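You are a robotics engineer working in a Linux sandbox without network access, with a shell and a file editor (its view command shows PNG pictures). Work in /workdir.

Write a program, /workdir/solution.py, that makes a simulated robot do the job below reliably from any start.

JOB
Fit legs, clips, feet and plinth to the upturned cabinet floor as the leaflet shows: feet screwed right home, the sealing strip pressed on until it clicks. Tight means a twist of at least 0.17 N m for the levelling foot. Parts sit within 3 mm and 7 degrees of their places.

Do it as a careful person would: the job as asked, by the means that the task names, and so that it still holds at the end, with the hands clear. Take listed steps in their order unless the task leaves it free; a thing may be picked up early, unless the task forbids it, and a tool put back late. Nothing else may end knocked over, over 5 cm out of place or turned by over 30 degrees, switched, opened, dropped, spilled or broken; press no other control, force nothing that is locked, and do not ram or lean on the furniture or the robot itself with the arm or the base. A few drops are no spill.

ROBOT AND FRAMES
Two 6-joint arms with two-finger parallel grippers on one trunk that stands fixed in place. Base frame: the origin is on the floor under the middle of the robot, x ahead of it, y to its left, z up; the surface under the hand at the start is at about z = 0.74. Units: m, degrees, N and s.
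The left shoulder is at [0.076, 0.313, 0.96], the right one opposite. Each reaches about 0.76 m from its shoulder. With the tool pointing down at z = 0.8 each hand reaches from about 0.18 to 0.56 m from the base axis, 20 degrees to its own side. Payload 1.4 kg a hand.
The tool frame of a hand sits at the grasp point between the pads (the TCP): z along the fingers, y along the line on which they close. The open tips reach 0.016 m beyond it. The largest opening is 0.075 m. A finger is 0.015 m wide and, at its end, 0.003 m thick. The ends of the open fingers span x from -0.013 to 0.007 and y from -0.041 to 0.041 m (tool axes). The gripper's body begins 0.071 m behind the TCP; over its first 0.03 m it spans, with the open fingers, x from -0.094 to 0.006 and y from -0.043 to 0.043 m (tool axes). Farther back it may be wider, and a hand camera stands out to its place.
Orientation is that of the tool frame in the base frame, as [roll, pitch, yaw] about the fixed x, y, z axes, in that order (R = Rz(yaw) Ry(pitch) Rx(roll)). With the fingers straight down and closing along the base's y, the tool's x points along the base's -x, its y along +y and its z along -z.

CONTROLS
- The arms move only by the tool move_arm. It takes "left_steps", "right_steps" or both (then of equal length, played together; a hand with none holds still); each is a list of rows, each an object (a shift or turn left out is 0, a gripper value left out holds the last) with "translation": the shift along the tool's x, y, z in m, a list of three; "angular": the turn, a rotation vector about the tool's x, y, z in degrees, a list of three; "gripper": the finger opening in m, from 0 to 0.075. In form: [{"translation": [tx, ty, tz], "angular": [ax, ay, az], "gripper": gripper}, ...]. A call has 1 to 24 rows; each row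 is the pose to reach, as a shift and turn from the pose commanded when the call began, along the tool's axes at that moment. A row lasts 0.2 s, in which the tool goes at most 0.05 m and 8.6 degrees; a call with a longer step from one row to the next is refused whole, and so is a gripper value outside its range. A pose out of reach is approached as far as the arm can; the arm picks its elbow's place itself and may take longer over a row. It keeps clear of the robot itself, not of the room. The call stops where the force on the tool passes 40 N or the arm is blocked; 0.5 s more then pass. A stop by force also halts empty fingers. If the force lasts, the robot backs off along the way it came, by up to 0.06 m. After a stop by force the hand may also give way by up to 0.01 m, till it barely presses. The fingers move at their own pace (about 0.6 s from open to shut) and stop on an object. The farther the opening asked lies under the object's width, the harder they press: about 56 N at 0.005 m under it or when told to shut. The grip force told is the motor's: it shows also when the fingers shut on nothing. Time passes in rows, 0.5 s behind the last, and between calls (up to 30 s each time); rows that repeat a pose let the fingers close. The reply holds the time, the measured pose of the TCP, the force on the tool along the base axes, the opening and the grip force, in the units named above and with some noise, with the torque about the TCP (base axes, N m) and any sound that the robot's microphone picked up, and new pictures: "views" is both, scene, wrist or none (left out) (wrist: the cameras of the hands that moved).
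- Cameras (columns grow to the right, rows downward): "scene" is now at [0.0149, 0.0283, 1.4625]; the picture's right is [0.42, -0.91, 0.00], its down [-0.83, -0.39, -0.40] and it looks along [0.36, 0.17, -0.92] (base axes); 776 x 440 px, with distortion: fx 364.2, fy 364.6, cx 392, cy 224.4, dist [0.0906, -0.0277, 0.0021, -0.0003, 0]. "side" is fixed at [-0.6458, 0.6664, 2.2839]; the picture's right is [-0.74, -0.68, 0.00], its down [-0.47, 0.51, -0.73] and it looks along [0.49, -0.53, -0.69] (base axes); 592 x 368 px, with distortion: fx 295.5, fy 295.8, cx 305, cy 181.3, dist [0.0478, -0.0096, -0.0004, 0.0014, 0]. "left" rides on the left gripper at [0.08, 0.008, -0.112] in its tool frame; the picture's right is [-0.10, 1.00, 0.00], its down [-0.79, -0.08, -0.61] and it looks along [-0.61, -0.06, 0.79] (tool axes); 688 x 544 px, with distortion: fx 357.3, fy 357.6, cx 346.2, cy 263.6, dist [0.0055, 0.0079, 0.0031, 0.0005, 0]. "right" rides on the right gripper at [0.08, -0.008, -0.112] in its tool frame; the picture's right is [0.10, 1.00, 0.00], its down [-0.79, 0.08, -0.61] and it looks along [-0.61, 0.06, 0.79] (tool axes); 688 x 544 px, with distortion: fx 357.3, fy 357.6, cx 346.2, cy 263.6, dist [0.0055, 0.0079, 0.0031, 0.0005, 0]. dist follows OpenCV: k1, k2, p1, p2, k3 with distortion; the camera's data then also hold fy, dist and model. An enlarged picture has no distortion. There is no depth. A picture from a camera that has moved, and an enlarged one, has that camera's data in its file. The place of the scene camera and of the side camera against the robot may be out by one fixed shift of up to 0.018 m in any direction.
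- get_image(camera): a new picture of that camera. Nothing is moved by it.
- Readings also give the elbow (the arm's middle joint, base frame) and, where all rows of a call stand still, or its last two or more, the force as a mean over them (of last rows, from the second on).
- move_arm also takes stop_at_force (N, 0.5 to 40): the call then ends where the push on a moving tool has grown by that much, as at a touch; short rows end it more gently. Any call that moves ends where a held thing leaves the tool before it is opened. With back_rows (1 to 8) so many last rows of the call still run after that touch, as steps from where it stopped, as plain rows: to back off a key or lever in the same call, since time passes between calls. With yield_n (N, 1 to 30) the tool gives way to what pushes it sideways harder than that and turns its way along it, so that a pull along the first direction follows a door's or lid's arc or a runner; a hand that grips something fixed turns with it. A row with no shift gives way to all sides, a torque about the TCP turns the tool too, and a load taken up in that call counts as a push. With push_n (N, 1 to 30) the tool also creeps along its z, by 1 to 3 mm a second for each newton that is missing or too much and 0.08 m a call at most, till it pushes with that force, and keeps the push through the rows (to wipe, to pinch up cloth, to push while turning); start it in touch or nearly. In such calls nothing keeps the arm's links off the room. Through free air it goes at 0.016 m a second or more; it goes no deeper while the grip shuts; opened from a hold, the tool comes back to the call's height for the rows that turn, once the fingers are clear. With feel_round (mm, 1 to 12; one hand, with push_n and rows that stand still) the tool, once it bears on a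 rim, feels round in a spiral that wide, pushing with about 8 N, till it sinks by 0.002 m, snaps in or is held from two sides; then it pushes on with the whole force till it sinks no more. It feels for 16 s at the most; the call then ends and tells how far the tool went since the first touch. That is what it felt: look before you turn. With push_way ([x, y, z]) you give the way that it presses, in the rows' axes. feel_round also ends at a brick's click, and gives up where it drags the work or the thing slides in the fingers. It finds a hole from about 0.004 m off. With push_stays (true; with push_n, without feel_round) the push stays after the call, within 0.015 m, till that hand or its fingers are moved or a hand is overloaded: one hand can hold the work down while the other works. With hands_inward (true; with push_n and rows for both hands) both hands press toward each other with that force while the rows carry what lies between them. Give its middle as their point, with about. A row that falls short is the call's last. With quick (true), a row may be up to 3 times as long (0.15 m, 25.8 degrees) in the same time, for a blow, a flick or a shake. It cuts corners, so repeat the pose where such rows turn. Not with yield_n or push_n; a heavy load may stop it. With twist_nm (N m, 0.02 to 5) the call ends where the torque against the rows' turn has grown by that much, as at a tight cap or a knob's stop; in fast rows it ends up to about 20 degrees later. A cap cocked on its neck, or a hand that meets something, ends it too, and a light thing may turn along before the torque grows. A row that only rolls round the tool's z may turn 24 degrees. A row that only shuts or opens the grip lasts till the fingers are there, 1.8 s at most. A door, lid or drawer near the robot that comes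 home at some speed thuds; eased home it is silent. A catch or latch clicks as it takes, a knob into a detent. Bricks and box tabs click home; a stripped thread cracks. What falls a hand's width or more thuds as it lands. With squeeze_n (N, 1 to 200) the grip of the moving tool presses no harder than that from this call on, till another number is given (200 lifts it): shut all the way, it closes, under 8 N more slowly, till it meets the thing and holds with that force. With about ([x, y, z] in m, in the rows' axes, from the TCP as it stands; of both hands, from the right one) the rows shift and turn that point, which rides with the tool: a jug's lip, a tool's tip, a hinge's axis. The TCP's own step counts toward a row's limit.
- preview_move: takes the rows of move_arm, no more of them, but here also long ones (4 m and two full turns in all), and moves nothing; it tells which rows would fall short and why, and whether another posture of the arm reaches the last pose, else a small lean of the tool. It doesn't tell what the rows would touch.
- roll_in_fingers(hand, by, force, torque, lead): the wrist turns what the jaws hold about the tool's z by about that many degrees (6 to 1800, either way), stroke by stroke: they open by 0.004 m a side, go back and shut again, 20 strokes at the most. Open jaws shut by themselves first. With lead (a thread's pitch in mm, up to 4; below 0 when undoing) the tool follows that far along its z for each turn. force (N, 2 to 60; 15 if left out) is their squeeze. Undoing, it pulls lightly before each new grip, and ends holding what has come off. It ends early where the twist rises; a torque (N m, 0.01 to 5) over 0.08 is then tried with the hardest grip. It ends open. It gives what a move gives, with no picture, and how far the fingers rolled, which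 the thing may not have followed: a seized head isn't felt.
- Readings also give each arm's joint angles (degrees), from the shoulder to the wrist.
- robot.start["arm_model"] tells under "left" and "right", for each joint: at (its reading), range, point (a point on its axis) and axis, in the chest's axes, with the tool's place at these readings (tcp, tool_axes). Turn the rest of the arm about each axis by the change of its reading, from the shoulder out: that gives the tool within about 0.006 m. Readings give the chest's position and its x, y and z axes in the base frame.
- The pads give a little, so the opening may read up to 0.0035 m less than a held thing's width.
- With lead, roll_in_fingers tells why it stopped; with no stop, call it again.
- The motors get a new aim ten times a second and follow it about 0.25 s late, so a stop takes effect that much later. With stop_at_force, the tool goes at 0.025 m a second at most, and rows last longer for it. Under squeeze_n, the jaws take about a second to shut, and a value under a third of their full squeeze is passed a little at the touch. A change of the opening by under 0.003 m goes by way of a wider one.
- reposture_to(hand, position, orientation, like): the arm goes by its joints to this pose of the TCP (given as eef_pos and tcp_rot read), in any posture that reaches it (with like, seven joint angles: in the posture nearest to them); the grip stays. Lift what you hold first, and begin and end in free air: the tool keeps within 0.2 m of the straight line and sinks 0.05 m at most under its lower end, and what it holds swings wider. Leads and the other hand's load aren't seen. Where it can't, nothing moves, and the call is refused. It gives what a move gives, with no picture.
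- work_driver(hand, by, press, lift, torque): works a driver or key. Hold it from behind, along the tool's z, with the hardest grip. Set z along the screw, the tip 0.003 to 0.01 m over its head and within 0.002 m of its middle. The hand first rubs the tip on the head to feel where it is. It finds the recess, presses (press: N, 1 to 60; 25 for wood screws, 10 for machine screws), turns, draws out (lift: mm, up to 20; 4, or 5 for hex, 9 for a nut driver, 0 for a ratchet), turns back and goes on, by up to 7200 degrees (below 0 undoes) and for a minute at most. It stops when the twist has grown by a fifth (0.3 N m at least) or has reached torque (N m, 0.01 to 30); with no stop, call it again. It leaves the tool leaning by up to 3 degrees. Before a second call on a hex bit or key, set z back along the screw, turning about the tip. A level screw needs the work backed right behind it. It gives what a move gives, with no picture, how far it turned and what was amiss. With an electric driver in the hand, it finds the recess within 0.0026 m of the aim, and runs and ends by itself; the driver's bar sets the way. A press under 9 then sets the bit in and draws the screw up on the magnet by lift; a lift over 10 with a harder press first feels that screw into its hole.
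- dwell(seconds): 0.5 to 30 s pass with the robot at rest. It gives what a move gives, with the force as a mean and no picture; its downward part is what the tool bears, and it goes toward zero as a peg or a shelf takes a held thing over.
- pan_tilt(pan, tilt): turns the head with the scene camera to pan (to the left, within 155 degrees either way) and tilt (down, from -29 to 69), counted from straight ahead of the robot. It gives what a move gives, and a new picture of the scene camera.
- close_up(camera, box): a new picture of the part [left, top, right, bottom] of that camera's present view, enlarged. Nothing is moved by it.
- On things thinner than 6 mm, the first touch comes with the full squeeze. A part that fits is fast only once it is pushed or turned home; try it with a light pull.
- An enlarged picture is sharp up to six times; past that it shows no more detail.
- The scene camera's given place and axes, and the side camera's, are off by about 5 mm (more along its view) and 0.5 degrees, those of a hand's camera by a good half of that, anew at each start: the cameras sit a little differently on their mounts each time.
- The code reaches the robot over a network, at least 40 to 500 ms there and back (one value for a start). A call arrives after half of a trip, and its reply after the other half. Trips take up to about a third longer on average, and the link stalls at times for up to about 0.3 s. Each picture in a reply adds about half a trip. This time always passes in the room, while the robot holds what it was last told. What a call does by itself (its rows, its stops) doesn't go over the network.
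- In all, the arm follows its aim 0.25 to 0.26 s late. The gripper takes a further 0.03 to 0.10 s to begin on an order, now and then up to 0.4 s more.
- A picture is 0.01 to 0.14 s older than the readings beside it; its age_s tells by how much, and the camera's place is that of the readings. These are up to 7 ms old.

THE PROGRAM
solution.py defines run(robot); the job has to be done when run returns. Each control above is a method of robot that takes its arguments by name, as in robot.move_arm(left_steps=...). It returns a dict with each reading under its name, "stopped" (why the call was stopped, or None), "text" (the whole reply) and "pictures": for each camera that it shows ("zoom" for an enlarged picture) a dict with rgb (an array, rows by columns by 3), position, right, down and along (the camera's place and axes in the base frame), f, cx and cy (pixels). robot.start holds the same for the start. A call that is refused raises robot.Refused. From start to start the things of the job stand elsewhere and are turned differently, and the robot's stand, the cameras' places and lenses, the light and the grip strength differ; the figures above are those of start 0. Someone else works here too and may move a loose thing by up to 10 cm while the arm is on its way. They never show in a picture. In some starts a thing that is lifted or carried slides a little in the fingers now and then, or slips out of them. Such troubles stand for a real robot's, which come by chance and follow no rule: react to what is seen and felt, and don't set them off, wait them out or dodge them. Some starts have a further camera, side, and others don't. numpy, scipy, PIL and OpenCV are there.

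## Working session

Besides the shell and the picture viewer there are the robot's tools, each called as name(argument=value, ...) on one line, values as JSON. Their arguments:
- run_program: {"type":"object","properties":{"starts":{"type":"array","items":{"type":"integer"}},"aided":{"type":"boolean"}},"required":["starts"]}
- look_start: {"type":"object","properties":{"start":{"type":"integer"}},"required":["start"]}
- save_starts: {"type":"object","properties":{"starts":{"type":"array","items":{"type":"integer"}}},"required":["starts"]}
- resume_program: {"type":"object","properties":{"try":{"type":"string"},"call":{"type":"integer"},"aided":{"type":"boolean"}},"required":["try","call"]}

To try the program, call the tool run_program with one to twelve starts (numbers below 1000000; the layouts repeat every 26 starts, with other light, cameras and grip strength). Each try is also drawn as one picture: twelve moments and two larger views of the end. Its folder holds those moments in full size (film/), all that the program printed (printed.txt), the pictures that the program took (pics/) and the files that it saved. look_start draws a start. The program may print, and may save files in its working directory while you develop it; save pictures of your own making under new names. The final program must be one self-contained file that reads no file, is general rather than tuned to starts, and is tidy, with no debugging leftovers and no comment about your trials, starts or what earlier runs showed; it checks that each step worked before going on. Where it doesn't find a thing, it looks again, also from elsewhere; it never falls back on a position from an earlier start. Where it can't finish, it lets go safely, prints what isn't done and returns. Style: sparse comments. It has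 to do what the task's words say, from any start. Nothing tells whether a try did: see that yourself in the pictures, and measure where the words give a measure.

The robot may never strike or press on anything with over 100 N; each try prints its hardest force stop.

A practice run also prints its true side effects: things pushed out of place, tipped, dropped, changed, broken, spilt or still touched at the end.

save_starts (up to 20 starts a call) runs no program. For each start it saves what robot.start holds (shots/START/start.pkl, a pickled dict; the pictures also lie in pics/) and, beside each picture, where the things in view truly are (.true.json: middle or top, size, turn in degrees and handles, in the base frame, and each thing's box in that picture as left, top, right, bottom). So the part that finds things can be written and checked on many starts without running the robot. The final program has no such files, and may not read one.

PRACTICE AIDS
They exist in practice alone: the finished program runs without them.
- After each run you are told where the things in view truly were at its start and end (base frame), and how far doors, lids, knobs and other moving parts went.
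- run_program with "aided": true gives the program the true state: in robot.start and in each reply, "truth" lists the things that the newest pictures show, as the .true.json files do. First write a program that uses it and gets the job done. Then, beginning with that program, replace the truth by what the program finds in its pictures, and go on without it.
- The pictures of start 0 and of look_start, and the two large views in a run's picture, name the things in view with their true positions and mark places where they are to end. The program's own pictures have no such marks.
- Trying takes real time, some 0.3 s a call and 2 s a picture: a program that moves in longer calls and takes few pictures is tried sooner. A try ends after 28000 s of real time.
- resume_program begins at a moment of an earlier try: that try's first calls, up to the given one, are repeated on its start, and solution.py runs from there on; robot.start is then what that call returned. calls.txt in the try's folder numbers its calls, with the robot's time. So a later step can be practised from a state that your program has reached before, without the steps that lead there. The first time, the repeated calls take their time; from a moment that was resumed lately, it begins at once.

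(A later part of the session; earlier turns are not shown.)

```bash
cd /workdir && ls src && wc -l src/* && sed -n 1,330p src/job.py
```

```text
arm.py
find.py
geo.py
job.py
parts.py
plan.py
shape.py
vision.py
world.py
   326 src/arm.py
   308 src/find.py
   116 src/geo.py
   681 src/job.py
   120 src/parts.py
   303 src/plan.py
   168 src/shape.py
   302 src/vision.py
   356 src/world.py
  2680 total


# ---------------------------------------------------------------- choosing what to do

STANDS = {LEG: [I3, I3] + [ry(94) @ rz(turn) for turn in range(0, 360, 90)], CLIP: [I3, ry(180)], FOOT: [I3], PLINTH: [I3],
          STRIP: [I3, rx(90), rx(-90)]}
EASY, SCOOP_OPEN = 18, 0.06
MEETINGS = np.array([(0.36, -0.05, 1.0), (0.36, 0.08, 1.0), (0.43, 0.0, 1.02), (0.4, 0.05, 0.95)])


def on_brackets(part):
    return part.shape is PLINTH and part.pose[2, 1] < -0.8


class Planner:
    """Weighs the ways to take a part up and bring it to a slot: straight, by setting it down, or from hand to hand."""

    def __init__(self, world):
        self.world, self.shunned = world, []

    def costs(self, arm, poses, widths, terrain, rise=0.05, openings=None):
        """The costs of any array of tool poses; those like a pose that gave trouble are dearer."""
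        flat = poses.reshape(-1, 4, 4)
        widths = np.broadcast_to(widths, poses.shape[:-2]).ravel()
        costs = pose_costs(arm, flat, widths, widths + PLAY_ROOM if openings is None else np.ravel(openings), terrain, rise)
        costs += 8 * np.maximum((root(arm.hand)[1] - flat[:, 1, 3]) * -SIDE[arm.hand], 0)
        tries = sum(np.exp(-(((flat - T)[:, :3] / [0.5, 0.5, 0.5, 0.04]) ** 2).sum((1, 2)))
                    for other, T in self.shunned if other is arm)
        return (costs + 4 * tries * (1 + tries)).reshape(poses.shape[:-2])

    def fitting(self, arm, slot, poses, widths, terrain):
        askew = (poses[..., 0, 3] / 0.03) ** 2 * (slot.shape is PLINTH)
        return askew + self.costs(arm, slot.pose @ poses, widths, terrain, max(slot.way_in[0, 2], 50) * MM)

    def finishes(self, shape, slots, terrain):
        """For each arm and usual grasp, the cost of fitting a part that is held so."""
        grasps, finishes = usual_grasps(shape), {}
        for arm in self.world.arms.values():
            costs = [self.fitting(arm, slot, grasps.poses, grasps.widths, terrain)[alike(shape)] for slot in slots]
            finishes[arm] = grasps.costs + (np.min(costs, (0, 1)) if slots else np.inf)
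        return finishes

    def rests(self, shape, stands, terrain, finishes):
        """Poses in which a part, so turned, can be set down on a free, flat spot, and what it costs to go on from there."""
        count, grasps, middle = 150000 if shape.radius > 0.1 else 3000, usual_grasps(shape), self.world.floor.pose[1, 3]
        poses = np.tile(np.eye(4), (count, 1, 1))
        poses[:, :3, :3] = Rotation.from_rotvec(DICE.uniform(0, 360, (count, 1)) * UP, True).as_matrix() @ DICE.choice(stands, count)
        poses[:, :2, 3] = DICE.uniform((0.2, middle - 0.45), (0.62, middle + 0.45), (count, 2))
        for points in (surface(shape, 0.1), surface(shape)):
            spots = carried(poses, points)
            top = terrain.height(spots, 6).max(1)
            poses[:, 2, 3] += top - spots[..., 2].min(1)
            on_table = (spots[..., :2] > self.world.extent[0] + 0.03).all((1, 2))
            poses = poses[on_table & (top - terrain.height(spots).min(1) < MM) & (top < TABLE_Z + 0.02)]
        poses = poses[fewest(DICE.random(len(poses)) / np.exp(-abs(poses[:, 1, 3] - middle) / 0.15), 250)]
        onward = np.full(len(poses), 60.0)
        for arm, finish in finishes.items():
            some = fewest(finish + DICE.random(len(finish)) * 3, 70)
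            again = self.costs(arm, poses[:, None] @ grasps.poses[some], grasps.widths[some], terrain)
            onward = np.minimum(onward, (again + finish[some]).min(1, initial=np.inf))
        for part in self.world.loose():
            onward += 5 * np.exp(-(np.linalg.norm(poses[:, :3, 3] - part.middle, axis=-1) / 0.07) ** 2)
        return poses, onward + 4

    def meeting(self, shape, giver, grasp, width, terrain, finishes):
        """The cost of handing a part over, its pose for that, and the grasp of the hand that takes it."""
        taker, grasps = giver.partner, usual_grasps(shape)
        finish = np.minimum(finishes[taker], finishes[giver] + 20)
        hand = Solids([Frame(grasp, None, HAND)] + [Frame(grasp @ at(0, side * (width + more) / 2 / MM), None, finger.shape)
                                                   for side, finger in zip((-1, 1), giver.fingers) for more in (0, 0.02)])
        some = fewest(finish, 500)
        points = carried(grasps.poses[some], hand_points(grasps.widths[some], grasps.widths[some] + 0.02))
        clear = np.min([hand.distance((points - back * grasps.poses[some, None, :3, 2]).reshape(-1, 3), 0.04)
                        .reshape(points.shape[:2]).min(1) for back in (0, 0.03)], 0)
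        costs = np.where(clear > 0.004, finish[some] + 0.05 / np.maximum(clear, MM), np.inf)
        best = fewest(costs + DICE.random(len(costs)), 50)
        some, costs = some[best], costs[best]
        poses = np.tile(np.eye(4), (2500, 1, 1))
        poses[:, :3, :3] = Rotation.random(len(poses), random_state=DICE).as_matrix()
        poses[:, :3, 3] = DICE.choice(MEETINGS, len(poses)) - poses[:, :3, :3] @ shape.middle

        def strain(arm, tools):
            room = np.minimum(arm.roughly(tools)[1], arm.roughly(tools @ at(z=-60))[1])
            return np.where(room > 6, 25 / np.maximum(room, 6), np.inf)

        given = strain(giver, poses @ grasp)
        poses, given = poses[fewest(given, 600)], given[fewest(given, 600)]
        costs = given[:, None] + strain(taker, poses[:, None] @ grasps.poses[some]) + costs
        for i, j in zip(*np.unravel_index(fewest(costs.ravel(), 400), costs.shape)):
            tools = poses[i] @ np.array([grasp, grasps.poses[some[j]], grasps.poses[some[j]] @ at(z=-55)])
            given, *taking = carried(tools, hand_points(OPEN, OPEN))
            held, (ours, *theirs) = apply(poses[i], surface(shape)), map(Arm.bones, (giver, taker, taker), tools)
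            apart = min(cdist(ours, np.vstack(theirs)).min() - 0.06, cdist(ours, np.vstack([held, *taking])).min(),
                        cdist(np.vstack(theirs), np.vstack([held, given])).min())
            if apart > 0.08 and terrain.room(np.vstack([held, given, *taking]), 0.024) > 0:
                return costs[i, j] + 6, poses[i], grasps[some[j]]
        return np.inf, None, None

    def lifts(self, part, terrain):
        """The shifts that get a part free, the last one first; a long one has to come out from under the robot's shelf."""
        spots = apply(part.pose, surface(part.shape))
        buried, under = (terrain.height(spots, 2) - spots[:, 2]).max(), self.world.slab.pose[0, 3] + 0.17 - spots[:, 0].min()
        rise = np.clip(buried + 0.015, 0.045, 0.1)
        if under < 0.008 or part.shape.radius < 0.1:
            return [rise * UP]
        return [np.array([under, 0, rise]), np.clip(buried + 0.008, 0.02, rise) * UP]

    def taking(self, arm, part, grasps, terrain, near=None):
        """What it costs to get the fingers round a part; for the arm that is near, turning the hand counts too."""
        tools = part.pose @ grasps.starts
        costs = self.costs(arm, tools, grasps.widths, terrain, openings=grasps.openings)
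        costs += np.where(arm.roughly(pose(None, self.lifts(part, terrain)[0]) @ part.pose @ grasps.poses)[1] > 1, 0, np.inf)
        if arm is near:
            costs += np.linalg.norm(tools[:, :3, :3] - arm.pose[:3, :3], axis=(1, 2)).clip(0, 0.7) * 6 - 4
        return costs

    def odd_takes(self, part, terrain, near):
        """For each arm the best odd grasps, with the cost of taking them. More are drawn while they are few."""
        takes = {arm: usual_grasps(part.shape)[:0] for arm in self.world.arms.values()}
        for seed in range(12):
            odd = odd_grasps(part, terrain, seed)
            for arm in takes:
                some = odd.dearer(self.taking(arm, part, odd, terrain, near)).best(1500)
                play = some.play(part.shape)
                takes[arm] += some[play > 0].dearer(3 * (0.003 / play[play > 0]) ** 2)
            if sum(len(some.costs) for some in takes.values()) > 400:
                break
        return [(arm, some.best(200)) for arm, some in takes.items()]

    def pick(self, part, slots, near=None, straight=False):
        """The cost, the arm and the grasp of the best way to take a part up."""
        shape, terrain, options = part.shape, self.world.terrain(part), [(np.inf, None, None)]
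        finishes, usual, takes = self.finishes(shape, slots, terrain), usual_grasps(shape), []

        def consider(arm, grasps, onward):
            options.extend(((grasps.costs + onward)[i], arm, grasps[i]) for i in fewest(grasps.costs + onward, 1))

        for arm in finishes:
            takes.append((arm, usual.dearer(self.taking(arm, part, usual, terrain, near))))
            consider(*takes[-1], finishes[arm] - usual.costs)
        if min(option[0] for option in options) > EASY and not straight:
            rests, onward = self.rests(shape, STANDS[shape], terrain, finishes)
            for arm, grasps in self.odd_takes(part, terrain, near):
                takes.append((arm, grasps))
                for slot in slots:
                    poses = np.array(SAME[shape][::1 + 2 * (shape is FOOT)])[:, None] @ grasps.poses
                    consider(arm, grasps, self.fitting(arm, slot, poses, grasps.widths, terrain).min(0))
            for arm, grasps in takes:
                grasps = grasps.best(40, 2)
                puts = self.costs(arm, rests[:, None] @ grasps.poses, grasps.widths, terrain) + onward[:, None]
                consider(arm, grasps, puts.min(0, initial=np.inf))
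                grasps = grasps[:12:2]
                consider(arm, grasps, [self.meeting(shape, arm, *way, terrain, finishes)[0] for way in zip(grasps.poses, grasps.widths)])
        return min(options, key=lambda option: option[0])

    def scoop(self, part):
        """For a plinth that lies on its brackets: the arm, its way to get one fingertip under an edge, and the grasp."""
        terrain, points, options = self.world.terrain(part), hand_points(SCOOP_OPEN, SCOOP_OPEN), [(np.inf, None, None, None)]
        for arm, edge, x, dip, flip in itertools.product(self.world.arms.values(), (0, 100), range(-60, 61, 5),
                                                         range(27, 43, 3), (0, 180)):
            way, corner = unit((50 - edge) * part.pose[:3, 2] * [1, 1, 0]), apply(part.pose, np.array([x, 0, edge]) * MM)
            R, low = np.stack([np.cross(UP, way), UP, way], 1) @ rx(dip), terrain.height(corner + 0.012 * way) + 0.0046
            under = np.clip(corner[2] - low, 0.005, 0.01) / math.tan(math.radians(dip))
            T = pose(R, [*(corner + under * way)[:2], low]) @ pose(None, [0, SCOOP_OPEN / 2, 0] - TIP) @ pose(rz(flip))
            before = shifted(T, -0.005 * way)
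            path = np.array([shifted(before @ at(z=-30), 0.04 * UP), before @ at(z=-30), before, shifted(T, 0.002 * way - MM * UP)])
            g, room = arm.roughly(np.array([*path, shifted(T, 0.07 * UP)]))
            if room.min() <= 3 or terrain.room(arm.wrist(g), 0.012).min() < 0:
                continue
            if (free := terrain.room(carried(np.array([*path[1:3], T]), points), NEED).min()) >= 0:
                inside = under / math.cos(math.radians(dip)) / MM - TIP[2] / MM
                grasps = [at(x, -8, abs(edge - 20)) @ pose(ry(1.8 * edge) @ rz(turn)) @ at(z=inside - 20) for turn in (0, 180)]
                grasp = min(grasps, key=lambda grasp: gap(part.pose @ grasp, T)[1])
                options.append((dip / 4 + (x / 35) ** 2 + 12 / room.min() + 0.008 / (free + MM), arm, path, grasp))
        return min(options, key=lambda option: option[0])[1:]

    def nudge(self, part):
        """The arm that can push a lying plinth away from the board, its pose beside the edge, and the push."""
        world, terrain = self.world, self.world.terrain(part)
        near, far = sorted(apply(part.pose, np.array([(0, -8, 0), (0, -8, 100)]) * MM),
                           key=lambda edge: abs(edge[1] - world.floor.pose[1, 3]))
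        way, across = unit((far - near) * [1, 1, 0]), apply(part.pose, part.shape.corners)[:, 1]
        space = world.extent[1, 1] - across.max() if way[1] > 0 else across.min() - world.extent[0, 1]
        push = (0.014 + min(space + 0.012, 0.04)) * way
        tools = np.array([pose(rz(heading(way) + turn) @ rx(lean) @ ry(180 - tilt), near - 0.014 * way) @ pose(None, -TIP)
                          for turn, lean, tilt in itertools.product((-90, 90), range(-40, 41, 10), range(-45, 46, 15))])
        costs = {arm: self.costs(arm, np.array([tools, pose(None, push) @ tools]), 0.0, terrain).sum(0)
                 for arm in world.arms.values()}
        arm = min(costs, key=lambda arm: costs[arm].min())
        if space < 0 or not np.isfinite(costs[arm].min()):
            raise Trouble('no finger fits under the plinth')
        return arm, tools[costs[arm].argmin()], push

    def stroke(self, foot):
        """The arm that can turn a foot farthest in one stroke, its grasp at the start, and the stroke's angle."""
        terrain, options = self.world.terrain(foot), []
        for arm, tilt in itertools.product(self.world.arms.values(), range(-60, 61, 10)):
            grasps = np.array([at(z=24) @ pose(rz(-turn) @ ry(180 - tilt)) @ at(z=-3) for turn in range(0, 360, 6)])
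            tools = pose(None, foot.pose[:3, 3]) @ grasps
            good = np.tile((self.costs(arm, tools, 0.055, terrain, 0.04) < 11) & (arm.roughly(tools)[1] > 7), 2)
            for first, grasp in enumerate(grasps):
                span = 6 * (np.append(good[first:first + 40], False).argmin() - 1)
                options.append((span * (1 - abs(tilt) / 200), arm, grasp, span))
        _, arm, grasp, span = max(options, key=lambda option: option[0])
        if span < 30:
            raise Trouble('no hand can turn the foot')
        return arm, grasp, span


# ---------------------------------------------------------------- the job

FAULTS, PATIENCE = (Trouble, ArithmeticError, LookupError, ValueError, cv2.error), 25
THREAD, PITCH, FREE_TURN, TIGHT = 9.0, 3.0, 1000, 0.45
STAGES = {LEG: (20.5, 8, -3), CLIP: (77, 64, 50, 38, 27, 13, -3), FOOT: (9.5, -3), PLINTH: (31.5, 19, 8, -4), STRIP: (14.5, -2)}
PECKS = np.array([(0, 0, 0), (0, 1, 0), (0, -1, 0), (1, 0, 1), (-1, 0, -1), (0, 0.4, -1), (0, -0.4, 1)])
PECK_SIZE = {LEG: (3, 3, 3), CLIP: (2, 2, 4), FOOT: (3, 3, 0), PLINTH: (2, 1.3, 0.6), STRIP: (0, 1.2, 0.5)}


class Slot:
    """A part's place on the floor. It is lowered there through the stages (mm); a foot or strip is then made fast."""

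    def __init__(self, world, shape, seat):
        self.world, self.shape, self.seat, self.stages = world, shape, seat, STAGES[shape]
        # The plinth's brackets have to come in under the feet.
        self.step, aside = (2, -12) if shape is PLINTH else (3, 0)
        top = self.stages[0] + 3 * self.step
        self.way_in = np.array([(0, 2 * aside, self.stages[0] + 18), (0, aside, top + 1), (0, 0, top)])
        self.fill(None)

    def fill(self, part):
        self.part, self.done = part, part is not None and self.shape not in (FOOT, STRIP)
        self.turned, self.free_turn, self.clicked = 0.0, 0, False
        if part is not None:
            part.put(self.pose, self.world.floor)

    @property
    def pose(self):
        return self.world.floor.pose @ self.seat @ at(z=THREAD * (self.shape is FOOT))

    def holds(self, part):
        offset = apply(inv(self.pose), part.middle) / MM - part.shape.middle / MM
        low, high = {FOOT: (-THREAD - 3, 8), STRIP: (-3, 9)}.get(self.shape, (-3, 3))
        return (np.linalg.norm(offset[:2]) < 3 + 9 * self.clicked and low < offset[2] < high
                and turn_between(self.shape, part.pose, self.pose) < 7 + 3 * (self.shape is FOOT))


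class Job:
    def __init__(self, robot):
        self.world = World(robot)
        self.planner = Planner(self.world)
        self.slots, self.attempt = [], None
        for shape, seats in ((LEG, [at(x, y, LEG_SEAT) for x, y in SOCKETS]),
                             (CLIP, [at(x, y, LEG_SEAT + CLIP_SEAT) for x, y in SOCKETS[:2]]),
                             (FOOT, [at(x, y, LEG_SEAT + FOOT_SEAT) for x, y in SOCKETS]),
                             (PLINTH, [PLINTH_SEAT]), (STRIP, [PLINTH_SEAT @ STRIP_SEAT])):
            self.slots += [Slot(self.world, shape, seat) for seat in seats]

    def take_stock(self):
        self.world.survey()
        for slot in self.slots:
            if slot.part not in self.world.parts:
                slot.fill(next((part for part in self.world.loose(slot.shape) if slot.holds(part)), None))

    def advance(self):
        """Does the next step in the leaflet's order."""
        shape = next(slot.shape for slot in self.slots if not slot.done)
        slots = [slot for slot in self.slots if slot.shape is shape and not slot.done]
        started = [slot for slot in slots if slot.part is not None]
        if self.world.laden:
            self.deliver(self.world.laden, slots)
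        elif started:
            (self.screw if shape is FOOT else self.click)(started[0])
        elif self.world.loose(shape):
            for arm in self.world.arms.values():
                arm.mishaps = 0
            self.fetch(self.world.loose(shape), slots)
        else:
            raise Trouble(f'no {NAME[shape]} is to be seen')

    def fetch(self, parts, slots):
        """Takes up the handiest of these parts, or else a part that is in its way."""
        world, planner, shape = self.world, self.planner, parts[0].shape
        for straight in (True, False):
            (cost, arm, _), part = min(((planner.pick(part, slots, straight=straight), part) for part in parts),
                                       key=lambda plan: plan[0][0])
            if cost <= EASY or on_brackets(part):
                break
        if not np.isfinite(cost):
            arm = min(world.arms.values(), key=lambda arm: np.linalg.norm(part.middle - root(arm.hand)))
        LOG('FETCH', NAME[shape], part.middle, arm.hand, 'cost %.1f' % cost, TRUTH(part))  #D
        studies, near = world.visit(arm, part), None
        if on_brackets(part):
            return self.scoop(part, studies)

        def above():
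            return shifted(part.pose @ grasp.starts, 0.05 * way_out(part.pose @ grasp.starts))

        for _ in range(6):
            cost, arm, grasp = planner.pick(part, slots, near)
            if not np.isfinite(cost):
                neighbours = world.neighbours(part, 0.08)
                if not slots or not neighbours:
                    raise Trouble(f'no way to take up the {NAME[shape]}')
                return self.fetch([neighbours[DICE.integers(len(neighbours))]], [])
            self.attempt, ease = (arm, part.pose @ grasp.starts), planner.taking(arm, part, grasp, world.terrain(part))
            LOG('plan', arm.hand, 'cost %.1f' % cost, 'grasp', grasp.poses[:3, 3] * 1e3, 'w %.0f/%.0f' % (grasp.widths * 1e3, grasp.openings * 1e3), 'tilt in part %.0f world %.0f' % (angle(grasp.poses[:3, 2], -UP), angle(above()[:3, 2], -UP)), 'take %.1f' % ease)  #D
            if near is not arm or not arm.is_near(above()):
                world.park(arm.partner)
                roomy = world.terrain().room(apply(above(), hand_points(OPEN, OPEN)), NEED) >= 0
                arm.grip(OPEN if roomy else grasp.openings)
                world.travel(arm, above(), views='wrist')
                world.examine(arm, part, studies)
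            if arm.is_near(above()) and planner.taking(arm, part, grasp, world.terrain(part)) < ease + 4:
                return self.take(arm, part, grasp)
            near = arm
        raise Trouble(f'the {NAME[shape]} does not hold still')

    def take(self, arm, part, grasp):
        T = part.pose @ grasp.starts
        above, *steps = (shifted(T, rise * MM * way_out(T)) for rise in (50, 33, 28, 23))
        arm.line(above, grip=grasp.openings, rest=0)
        arm.exit = [above]
        arm.steer(steps, TIP)
        free = arm.force
        arm.line(T, 0.006)
        if np.linalg.norm(arm.force - free) < 4:
            arm.settle(T, TIP, within=0.0015)
        LOG('at', tw(T, arm.pose), arm.force)  #D
        if np.linalg.norm(arm.pose[:3, 3] - T[:3, 3]) > 0.006:
            raise Trouble(f'the fingers did not get round the {NAME[part.shape]}')
```

```bash
cd /workdir && sed -n 330,800p src/job.py
```

```text
            raise Trouble(f'the fingers did not get round the {NAME[part.shape]}')
        self.shut(arm, part, grasp)
        arm.exit = [shifted(arm.pose, lift) for lift in self.planner.lifts(part, self.world.terrain())]
        for slot in self.slots:
            if slot.shape is part.shape is PLINTH and gap(part.pose, slot.pose)[0] < 0.04:
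                arm.exit = [pose(part.pose[:3, :3], apply(slot.pose, spot * MM)) @ grasp.poses for spot in slot.way_in]
        arm.withdraw(views='wrist')
        self.world.check_load(arm)

    def shut(self, arm, part, grasp):
        arm.grip(0.0)
        LOG('shut %.1f of %.1f' % (arm.width * 1e3, grasp.widths * 1e3), arm.grip_force, arm.force)  #D
        if arm.width < 0.006 and part.parent is None:
            self.world.parts.remove(part)
            self.world.empty.append(part.middle)
        low, high = (0.018, grasp.openings - MM) if part.shape is LEG else (grasp.widths - 0.005, grasp.widths + 0.004)
        if not low < arm.width < high:
            raise Trouble(f'the fingers did not shut on the {NAME[part.shape]} as they should')
        arm.hold(part, grasp.poses)

    def scoop(self, part, studies):
        world, near = self.world, None
        for _ in range(5):
            arm, path, grasp = self.planner.scoop(part)
            if arm is None:
                return self.nudge(part, studies)
            if arm is near and arm.is_near(path[0]):
                break
            world.park(arm.partner)
            world.travel(arm, path[0], SCOOP_OPEN, views='wrist')
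            world.examine(arm, part, studies)
            near = arm
        else:
            raise Trouble('the plinth does not hold still')
        above, start, before, T = path
        arm.exit = [above, start]
        arm.line(start, rest=0)
        arm.steer([blend(start, before, share) for share in (0.1, 0.25, 0.4, 0.55)], TIP)
        arm.line(before, 0.003, rest=0)
        arm.line(T, 0.003)
        LOG('under', tw(T, arm.pose), arm.force)  #D
        arm.grip(0.0)
        LOG('shut %.1f' % (arm.width * 1e3), arm.grip_force, arm.force)  #D
        if not 0.012 < arm.width < 0.032:
            raise Trouble('the fingers did not shut on the plinth as they should')
        arm.hold(part, grasp)
        arm.exit = [shifted(T, 0.075 * UP)]
        arm.withdraw(views='wrist')
        world.check_load(arm)

    def nudge(self, part, studies):
        arm, T, _ = self.planner.nudge(part)
        self.world.park(arm.partner)
        self.world.travel(arm, shifted(T, 0.045 * UP), 0.0, views='wrist')
        self.world.examine(arm, part, studies)
        pusher, T, push = self.planner.nudge(part)
        if pusher is arm and arm.is_near(shifted(T, 0.045 * UP)):
            arm.exit = [shifted(T, 0.045 * UP)]
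            arm.steer([shifted(T, rise * MM * UP) for rise in (33, 26, 19, 12)], TIP)
            arm.line(T, 0.004, rest=0)
            arm.line(shifted(T, push), 0.004)
            part.local = shifted(part.local, push - 0.011 * unit(push))
            arm.exit = [shifted(T, 0.6 * push + 0.045 * UP), shifted(T, 0.6 * push)]
            arm.withdraw()

    def deliver(self, arm, slots):
        world, planner, part = self.world, self.planner, arm.load
        terrain, shape = world.terrain(), part.shape
        world.park(arm.partner)
        slots = [slot for slot in slots if slot.shape is shape and slot.part is None]
        same, options = np.array(SAME[shape]), []
        for slot in slots * (arm.mishaps < 2):
            costs = planner.fitting(arm, slot, same @ arm.grasp, arm.width + 0.002, terrain)
            options.append((costs.min(), self.insert, slot, same[costs.argmin()]))
        if min([option[0] for option in options], default=np.inf) > 16:
            finishes = planner.finishes(shape, slots, terrain)
            if slots and arm.mishaps < 2:
                cost, *meeting = planner.meeting(shape, arm, arm.grasp, arm.width, terrain, finishes)
                options.append((cost, self.hand_over, *meeting))
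            # Where it cannot be stood up, it is let go low over the table with the hand pointing down.
            anyhow = [ry(180 + tilt) @ part.local[:3, :3] for tilt in range(-60, 61, 15)]
            for stands, drop in ((STANDS[shape], 0), (anyhow, 0.004), (anyhow, 0.02)):
                rests, onward = planner.rests(shape, stands, terrain, finishes)
                rests = pose(None, drop * UP) @ rests
                costs = planner.costs(arm, rests @ arm.grasp, arm.width + 0.002, terrain) + onward
                costs += (4 + 10 * arm.mishaps) * np.linalg.norm(rests[:, :3, 3] - part.pose[:3, 3], axis=1)
                options += [(costs[i], self.set_down, rests[i]) for i in fewest(costs + bool(drop) * 900 * rests[:, 2, 3], 1)]
                if any(np.isfinite(option[0]) for option in options):
                    break
        cost, action, *how = min(options, key=lambda option: option[0], default=(np.inf, None))
        LOG('DELIVER', NAME[shape], arm.hand, [(o[1].__name__, round(float(o[0]), 1)) for o in options])  #D
        if not np.isfinite(cost):
            raise Trouble(f'no place for the {NAME[shape]}')
        action(arm, *how)

    def confirm(self, arm, doubtful=False):
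        if not self.world.check_load(arm, doubtful):
            raise Trouble(f'the {NAME[arm.load.shape]} is not seen in the hand')

    def release(self, arm):
        """Lets the part go where it is, and lifts the hand."""
        part, arm.load, T = arm.load, None, arm.pose
        part.put(part.pose)
        arm.exit, arm.trim = [shifted(T, 0.055 * way_out(T))], np.zeros(6)
        arm.follow([T])
        arm.grip(arm.width + PLAY_ROOM + 0.003)
        arm.withdraw(views='wrist')

    def set_down(self, arm, rest):
        part, self.attempt = arm.load, (arm, rest @ arm.grasp)
        self.world.travel(arm, shifted(rest, 0.045 * UP) @ inv(part.local), views='wrist')
        seen = self.world.check_load(arm)
        if turn_between(part.shape, part.pose, rest) > 20:
            raise Trouble(f'the {NAME[part.shape]} has turned in the hand')
        rest, arm.exit = min((rest @ same for same in SAME[part.shape]), key=lambda T: gap(T, part.pose)[1]), [arm.pose]
        if seen:
            arm.line(shifted(rest, 0.008 * UP) @ inv(part.local))
            arm.line(shifted(rest, -0.002 * UP) @ inv(part.local), 0.003)
        else:
            with contextlib.suppress(Stopped):
                arm.line(shifted(rest, -0.01 * UP) @ inv(part.local), 0.003, stop_at_force=7)
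        self.release(arm)

    def hand_over(self, giver, meeting, grasp):
        world, part, taker = self.world, giver.load, giver.partner
        world.travel(giver, meeting @ inv(part.local), views='wrist')
        self.confirm(giver, part.shape is PLINTH)
        if turn_between(part.shape, part.pose, meeting) > 25 or giver.mishaps > 1:
            return
        world.travel(taker, part.pose @ grasp.poses @ at(z=-55), OPEN, views='wrist')
        taker.exit, view, held = [taker.pose], world.look(taker), part.local
        part.expect(round_middle(part, 1.5, 4))
        share, _ = world.refit([view], part, 2 * part.spread)
        seen, part.local = part.pose, held
        T = (seen if share > 0.35 else part.pose) @ grasp.poses
        taker.line(T @ at(z=-35), grip=grasp.widths + 0.02, rest=0)
        taker.steer([T @ at(z=-30), T @ at(z=-25)], TIP)
        taker.line(T, 0.007)
        LOG('reach', tw(T, taker.pose), taker.force)  #D
        self.shut(taker, part, grasp)
        giver.load, giver.exit, taker.exit = None, [giver.pose @ at(z=-60)], []
        giver.grip(giver.width + 0.02)
        giver.withdraw()
        world.park(giver)
        world.check_load(taker)

    def insert(self, arm, slot, same):
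        """Brings the part over its slot, looks twice, lowers it and lets go, and looks again."""
        world, part = self.world, arm.load
        self.attempt = arm, slot.pose @ same @ arm.grasp

        def tool(x, y, rise, turn=0.0):
            return slot.pose @ at(x, y, rise) @ pose(rz(turn)) @ same @ inv(part.local)

        hovers = [tool(*slot.way_in[0])]
        if part.shape is LEG:
            around = np.array([tool(*slot.way_in[0] + rz(turn) @ [55, 0, 0]) for turn in range(0, 360, 45)])
            hovers += list(around[self.planner.costs(arm, around, arm.width, world.terrain(), 0.02) < 12])
        world.travel(arm, max(hovers, key=lambda T: world.clearness(arm, part, T)), views='wrist')
        self.confirm(arm, part.shape is PLINTH)
        if gap(part.pose @ inv(same), slot.pose)[1] > 12 or arm.mishaps > 1:
            return
        arm.exit = [tool(*spot) for spot in slot.way_in]
        for T in arm.exit[:-1]:
            arm.line(T, 0.008, rest=0)
        arm.line(arm.exit[-1], 0.005, views='wrist')
        if part.shape is LEG:
            world.look(arm)
        else:
            self.confirm(arm)
        arm.heard = ''
        self.lower(arm, slot, tool, apply(part.local @ inv(same), np.zeros(3)))
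        clicked = 'snap' in arm.heard
        self.release(arm)
        views = world.views_of(arm, part)
        part.put(slot.pose @ same)
        part.expect(spreads(1.5, (0.8, 0.8, 5)) if part.shape is not LEG else spreads(1, (0.5, 0.5, 1.5)))
        share, _ = world.refit(views, part, spreads(2, (2, 2, 6)))
        if not (share >= 0.45 and slot.holds(part) or clicked and part.shape is STRIP):
            raise Trouble(f'the {NAME[part.shape]} is not in its place')
        slot.fill(part)
        slot.clicked, slot.free_turn = clicked, FREE_TURN
        LOG('FITTED', NAME[part.shape], TRUTH(part))  #D

    def lower(self, arm, slot, tool, point):
        """Lowers the part stage by stage; where it stands on a rim, it tries again a little to the side."""
        shape, aim = slot.shape, np.zeros(3)
        for stage, (clear, rise) in enumerate(zip(slot.stages, slot.stages[1:])):
            for x, y, turn in aim + PECKS * PECK_SIZE[shape]:
                for _ in range(2 * (stage == 0 or (aim != (x, y, turn)).any())):
                    miss = arm.steer([tool(x, y, clear + steps * slot.step, turn) for steps in (3, 2, 1, 0)], point)
                    LOG('  entry', miss * 1e3, 'F', arm.force)  #D
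                    free = arm.force[2]
                    if np.linalg.norm(miss[:2]) < 1.3 * MM:
                        break
                arm.line(tool(x, y, rise, turn), 0.003)
                place = apply(inv(slot.pose) @ arm.pose, point) / MM
                LOG('  stage', rise, np.array([x, y, turn]), place, 'F', arm.force, 'M', arm.moment, HEARD(arm))  #D
                if rise < 0:
                    sunk = place[2] < (3 if shape is FOOT else 5)
                else:
                    sunk = place[2] < rise + 5 and (arm.force[2] < free + 9 or shape is PLINTH)
                if sunk:
                    aim = np.array([x, y, turn])
                    break
            else:
                raise Trouble(f'the {NAME[shape]} does not go in')
        if abs(place[1]) > 3.5 and shape in (PLINTH, STRIP):
            raise Trouble(f'the {NAME[shape]} went down beside its place')

    def screw(self, slot):
        """Turns a foot in strokes, the last bit in small steps, until the twist shows that it is tight."""
        world, foot, wary, tight = self.world, slot.part, False, False
        arm, grasp, span = self.planner.stroke(foot)
        LOG('SCREW', arm.hand, span, 'tilt %.0f' % angle(grasp[:3, 2], -UP))  #D

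        def tool(turn, press=1.2):
            return pose(rz(-turn), foot.pose[:3, 3] - (press + PITCH * turn / 360) * MM * UP) @ grasp

        self.attempt = arm, tool(0)
        world.park(arm.partner)
        world.travel(arm, tool(0, -35), 0.066, views='wrist')
        world.look(arm)
        while not tight:
            arm.exit = [tool(0, -40)]
            arm.line(tool(0, 0), 0.008, views='wrist')
            world.look(arm)
            arm.settle(tool(0, 0), within=MM)
            arm.grip(0.0)
            if not 0.043 < arm.width < 0.052:
                raise Trouble('the fingers did not shut on the foot as they should')
            start, brisk = arm.pose, 0 if wary else int(np.clip(slot.free_turn - slot.turned, 0, span))
            try:
                arm.follow([tool(turn) for turn in range(0, brisk + 1, 6)], **({'twist_nm': 0.22} if brisk else {}))
                for turn in range(brisk + 3, span + 1, 3):
                    arm.follow([tool(turn)])
                    if tight := arm.moment[2] > TIGHT:
                        break
                wary = False
            except Stopped:
                wary = True
            turn = (20 - heading((arm.pose @ inv(start))[:3, 0])) % 360 - 20
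            slot.turned += turn
            LOG('  stroke %.0f total %.0f' % (turn, slot.turned), 'w %.1f' % (arm.width * 1e3), 'F', arm.force, 'M', arm.moment, arm.reply['stopped'], HEARD(arm))  #D
            foot.local = slot.seat @ at(z=max(THREAD - PITCH * slot.turned / 360, 0))
            arm.exit = [shifted(arm.pose, 0.04 * UP)]
            arm.grip(0.066)
            if arm.adrift:
                arm.anchor()
            if slot.turned > 2 * FREE_TURN and not tight:
                slot.turned = slot.free_turn = 0
                raise Trouble('the foot does not go down its thread')
            world.floor.spread = world.floor.spread + level(*((2, 4) if wary or tight else (0.3, 0.7)))
            if not tight:
                arm.follow([tool(back, -PITCH * back / 360) for back in np.arange(max(turn, 0), -1, -6)], rest=0)
        arm.withdraw(views='wrist')
        view, foot.local = world.look(arm), slot.seat
        foot.expect(spreads(1, (0.5, 0.5, 4)))
        share, _ = world.refit([view], foot, spreads(1, (1, 1, 4)))
        if share < 0.45 or foot.local[2, 3] - slot.seat[2, 3] > 0.0025:
            raise Trouble('the foot is not right home')
        foot.local, slot.done = slot.seat, True
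        LOG('TIGHT', TRUTH(foot))  #D

    def click(self, slot):
        """Presses the strip on with shut fingers, in the middle and toward its ends."""
        world, terrain, heights = self.world, self.world.terrain(), []
        for x in (0, -90, 90):
            tools = np.array([slot.pose @ at(x, 0, 14) @ pose(rz(turn) @ ry(180 - tilt)) @ pose(None, -TIP)
                              for turn in range(0, 360, 15) for tilt in (0, -15, 15, -30, 30)])
            costs = {arm: self.planner.costs(arm, pose(None, 0.012 * UP) @ tools, 0.0, terrain) + 20 * (1 + tools[:, 2, 2])
                     for arm in world.arms.values()}
            arm = min(costs, key=lambda arm: costs[arm].min())
            T = tools[costs[arm].argmin()]
            self.attempt, arm.heard = (arm, T), ''
            world.park(arm.partner)
            world.travel(arm, shifted(T, 0.03 * UP), 0.0, views='wrist')
            world.look(arm)
            arm.exit = [shifted(T, 0.03 * UP)]
            arm.steer([shifted(T, rise * MM * UP) for rise in (18, 13, 8)], TIP)
            arm.line(T, 0.003)
            for force in (10, 18, 26, 32):
                arm.press(T, -force * UP, TIP)
                LOG('  press', x, force, tw(T, arm.pose), 'F', arm.force, HEARD(arm))  #D
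                slot.clicked |= 'snap' in arm.heard
                if slot.clicked and force > 15:
                    break
            heights.append((apply(arm.pose, TIP) - apply(T, TIP))[2])
            arm.line(T)
            arm.withdraw()
        slot.done = slot.clicked or max(heights) < 0.5 * MM
        if not slot.done:
            raise Trouble('the sealing strip does not click')

    def recover(self):
        """Brings the hands back into free air after a trouble."""
        self.planner.shunned += [self.attempt] * (self.attempt is not None)
        self.attempt = None
        for arm in self.world.arms.values():
            part, arm.load = arm.load, None
            arm.grip(0.0 if part else arm.width + (PLAY_ROOM + 0.003) * (arm.grip_force > 3))
            if part and arm.width > 0.006:
                arm.load, arm.mishaps = part, arm.mishaps + 1
            elif part:
                self.world.parts.remove(part)
            arm.withdraw()

    def stand_back(self):
        """Sets down whatever a hand still holds, and takes the hands away."""
        for arm in 3 * list(self.world.arms.values()):
            try:
                if arm.load is not None or arm.exit or arm.adrift:
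                    self.recover()
                if arm.load is not None:
                    self.deliver(arm, [])
                self.world.park(arm)
            except (*FAULTS, self.world.robot.Refused) as trouble:
                print('Trouble:', trouble)

    def work(self):
        troubles, unsure, shaken = 0, self.world.floor is None, False
        for _ in range(150):
            try:
                if shaken:
                    self.recover()
                    shaken = False
                if unsure and not self.world.laden or all(slot.done for slot in self.slots):
                    self.take_stock()
                    unsure = False
                if all(slot.done for slot in self.slots):
                    break
                CHECKPOINT(self)  #D
                self.attempt = None
                self.advance()
            except (*FAULTS, self.world.robot.Refused) as trouble:
                print('Trouble:', trouble)
                ONTROUBLE(self)  #D
                troubles, unsure, shaken = troubles + 1, True, True
                if troubles > PATIENCE:
                    break

    def run(self):
        try:
            self.work()
        finally:
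            self.stand_back()
            left = [NAME[slot.shape] for slot in self.slots if not slot.done]
            print('Not done: ' + ', '.join(left) if left else 'All parts are fitted.')


def run(robot):
    Job(robot).run()
```

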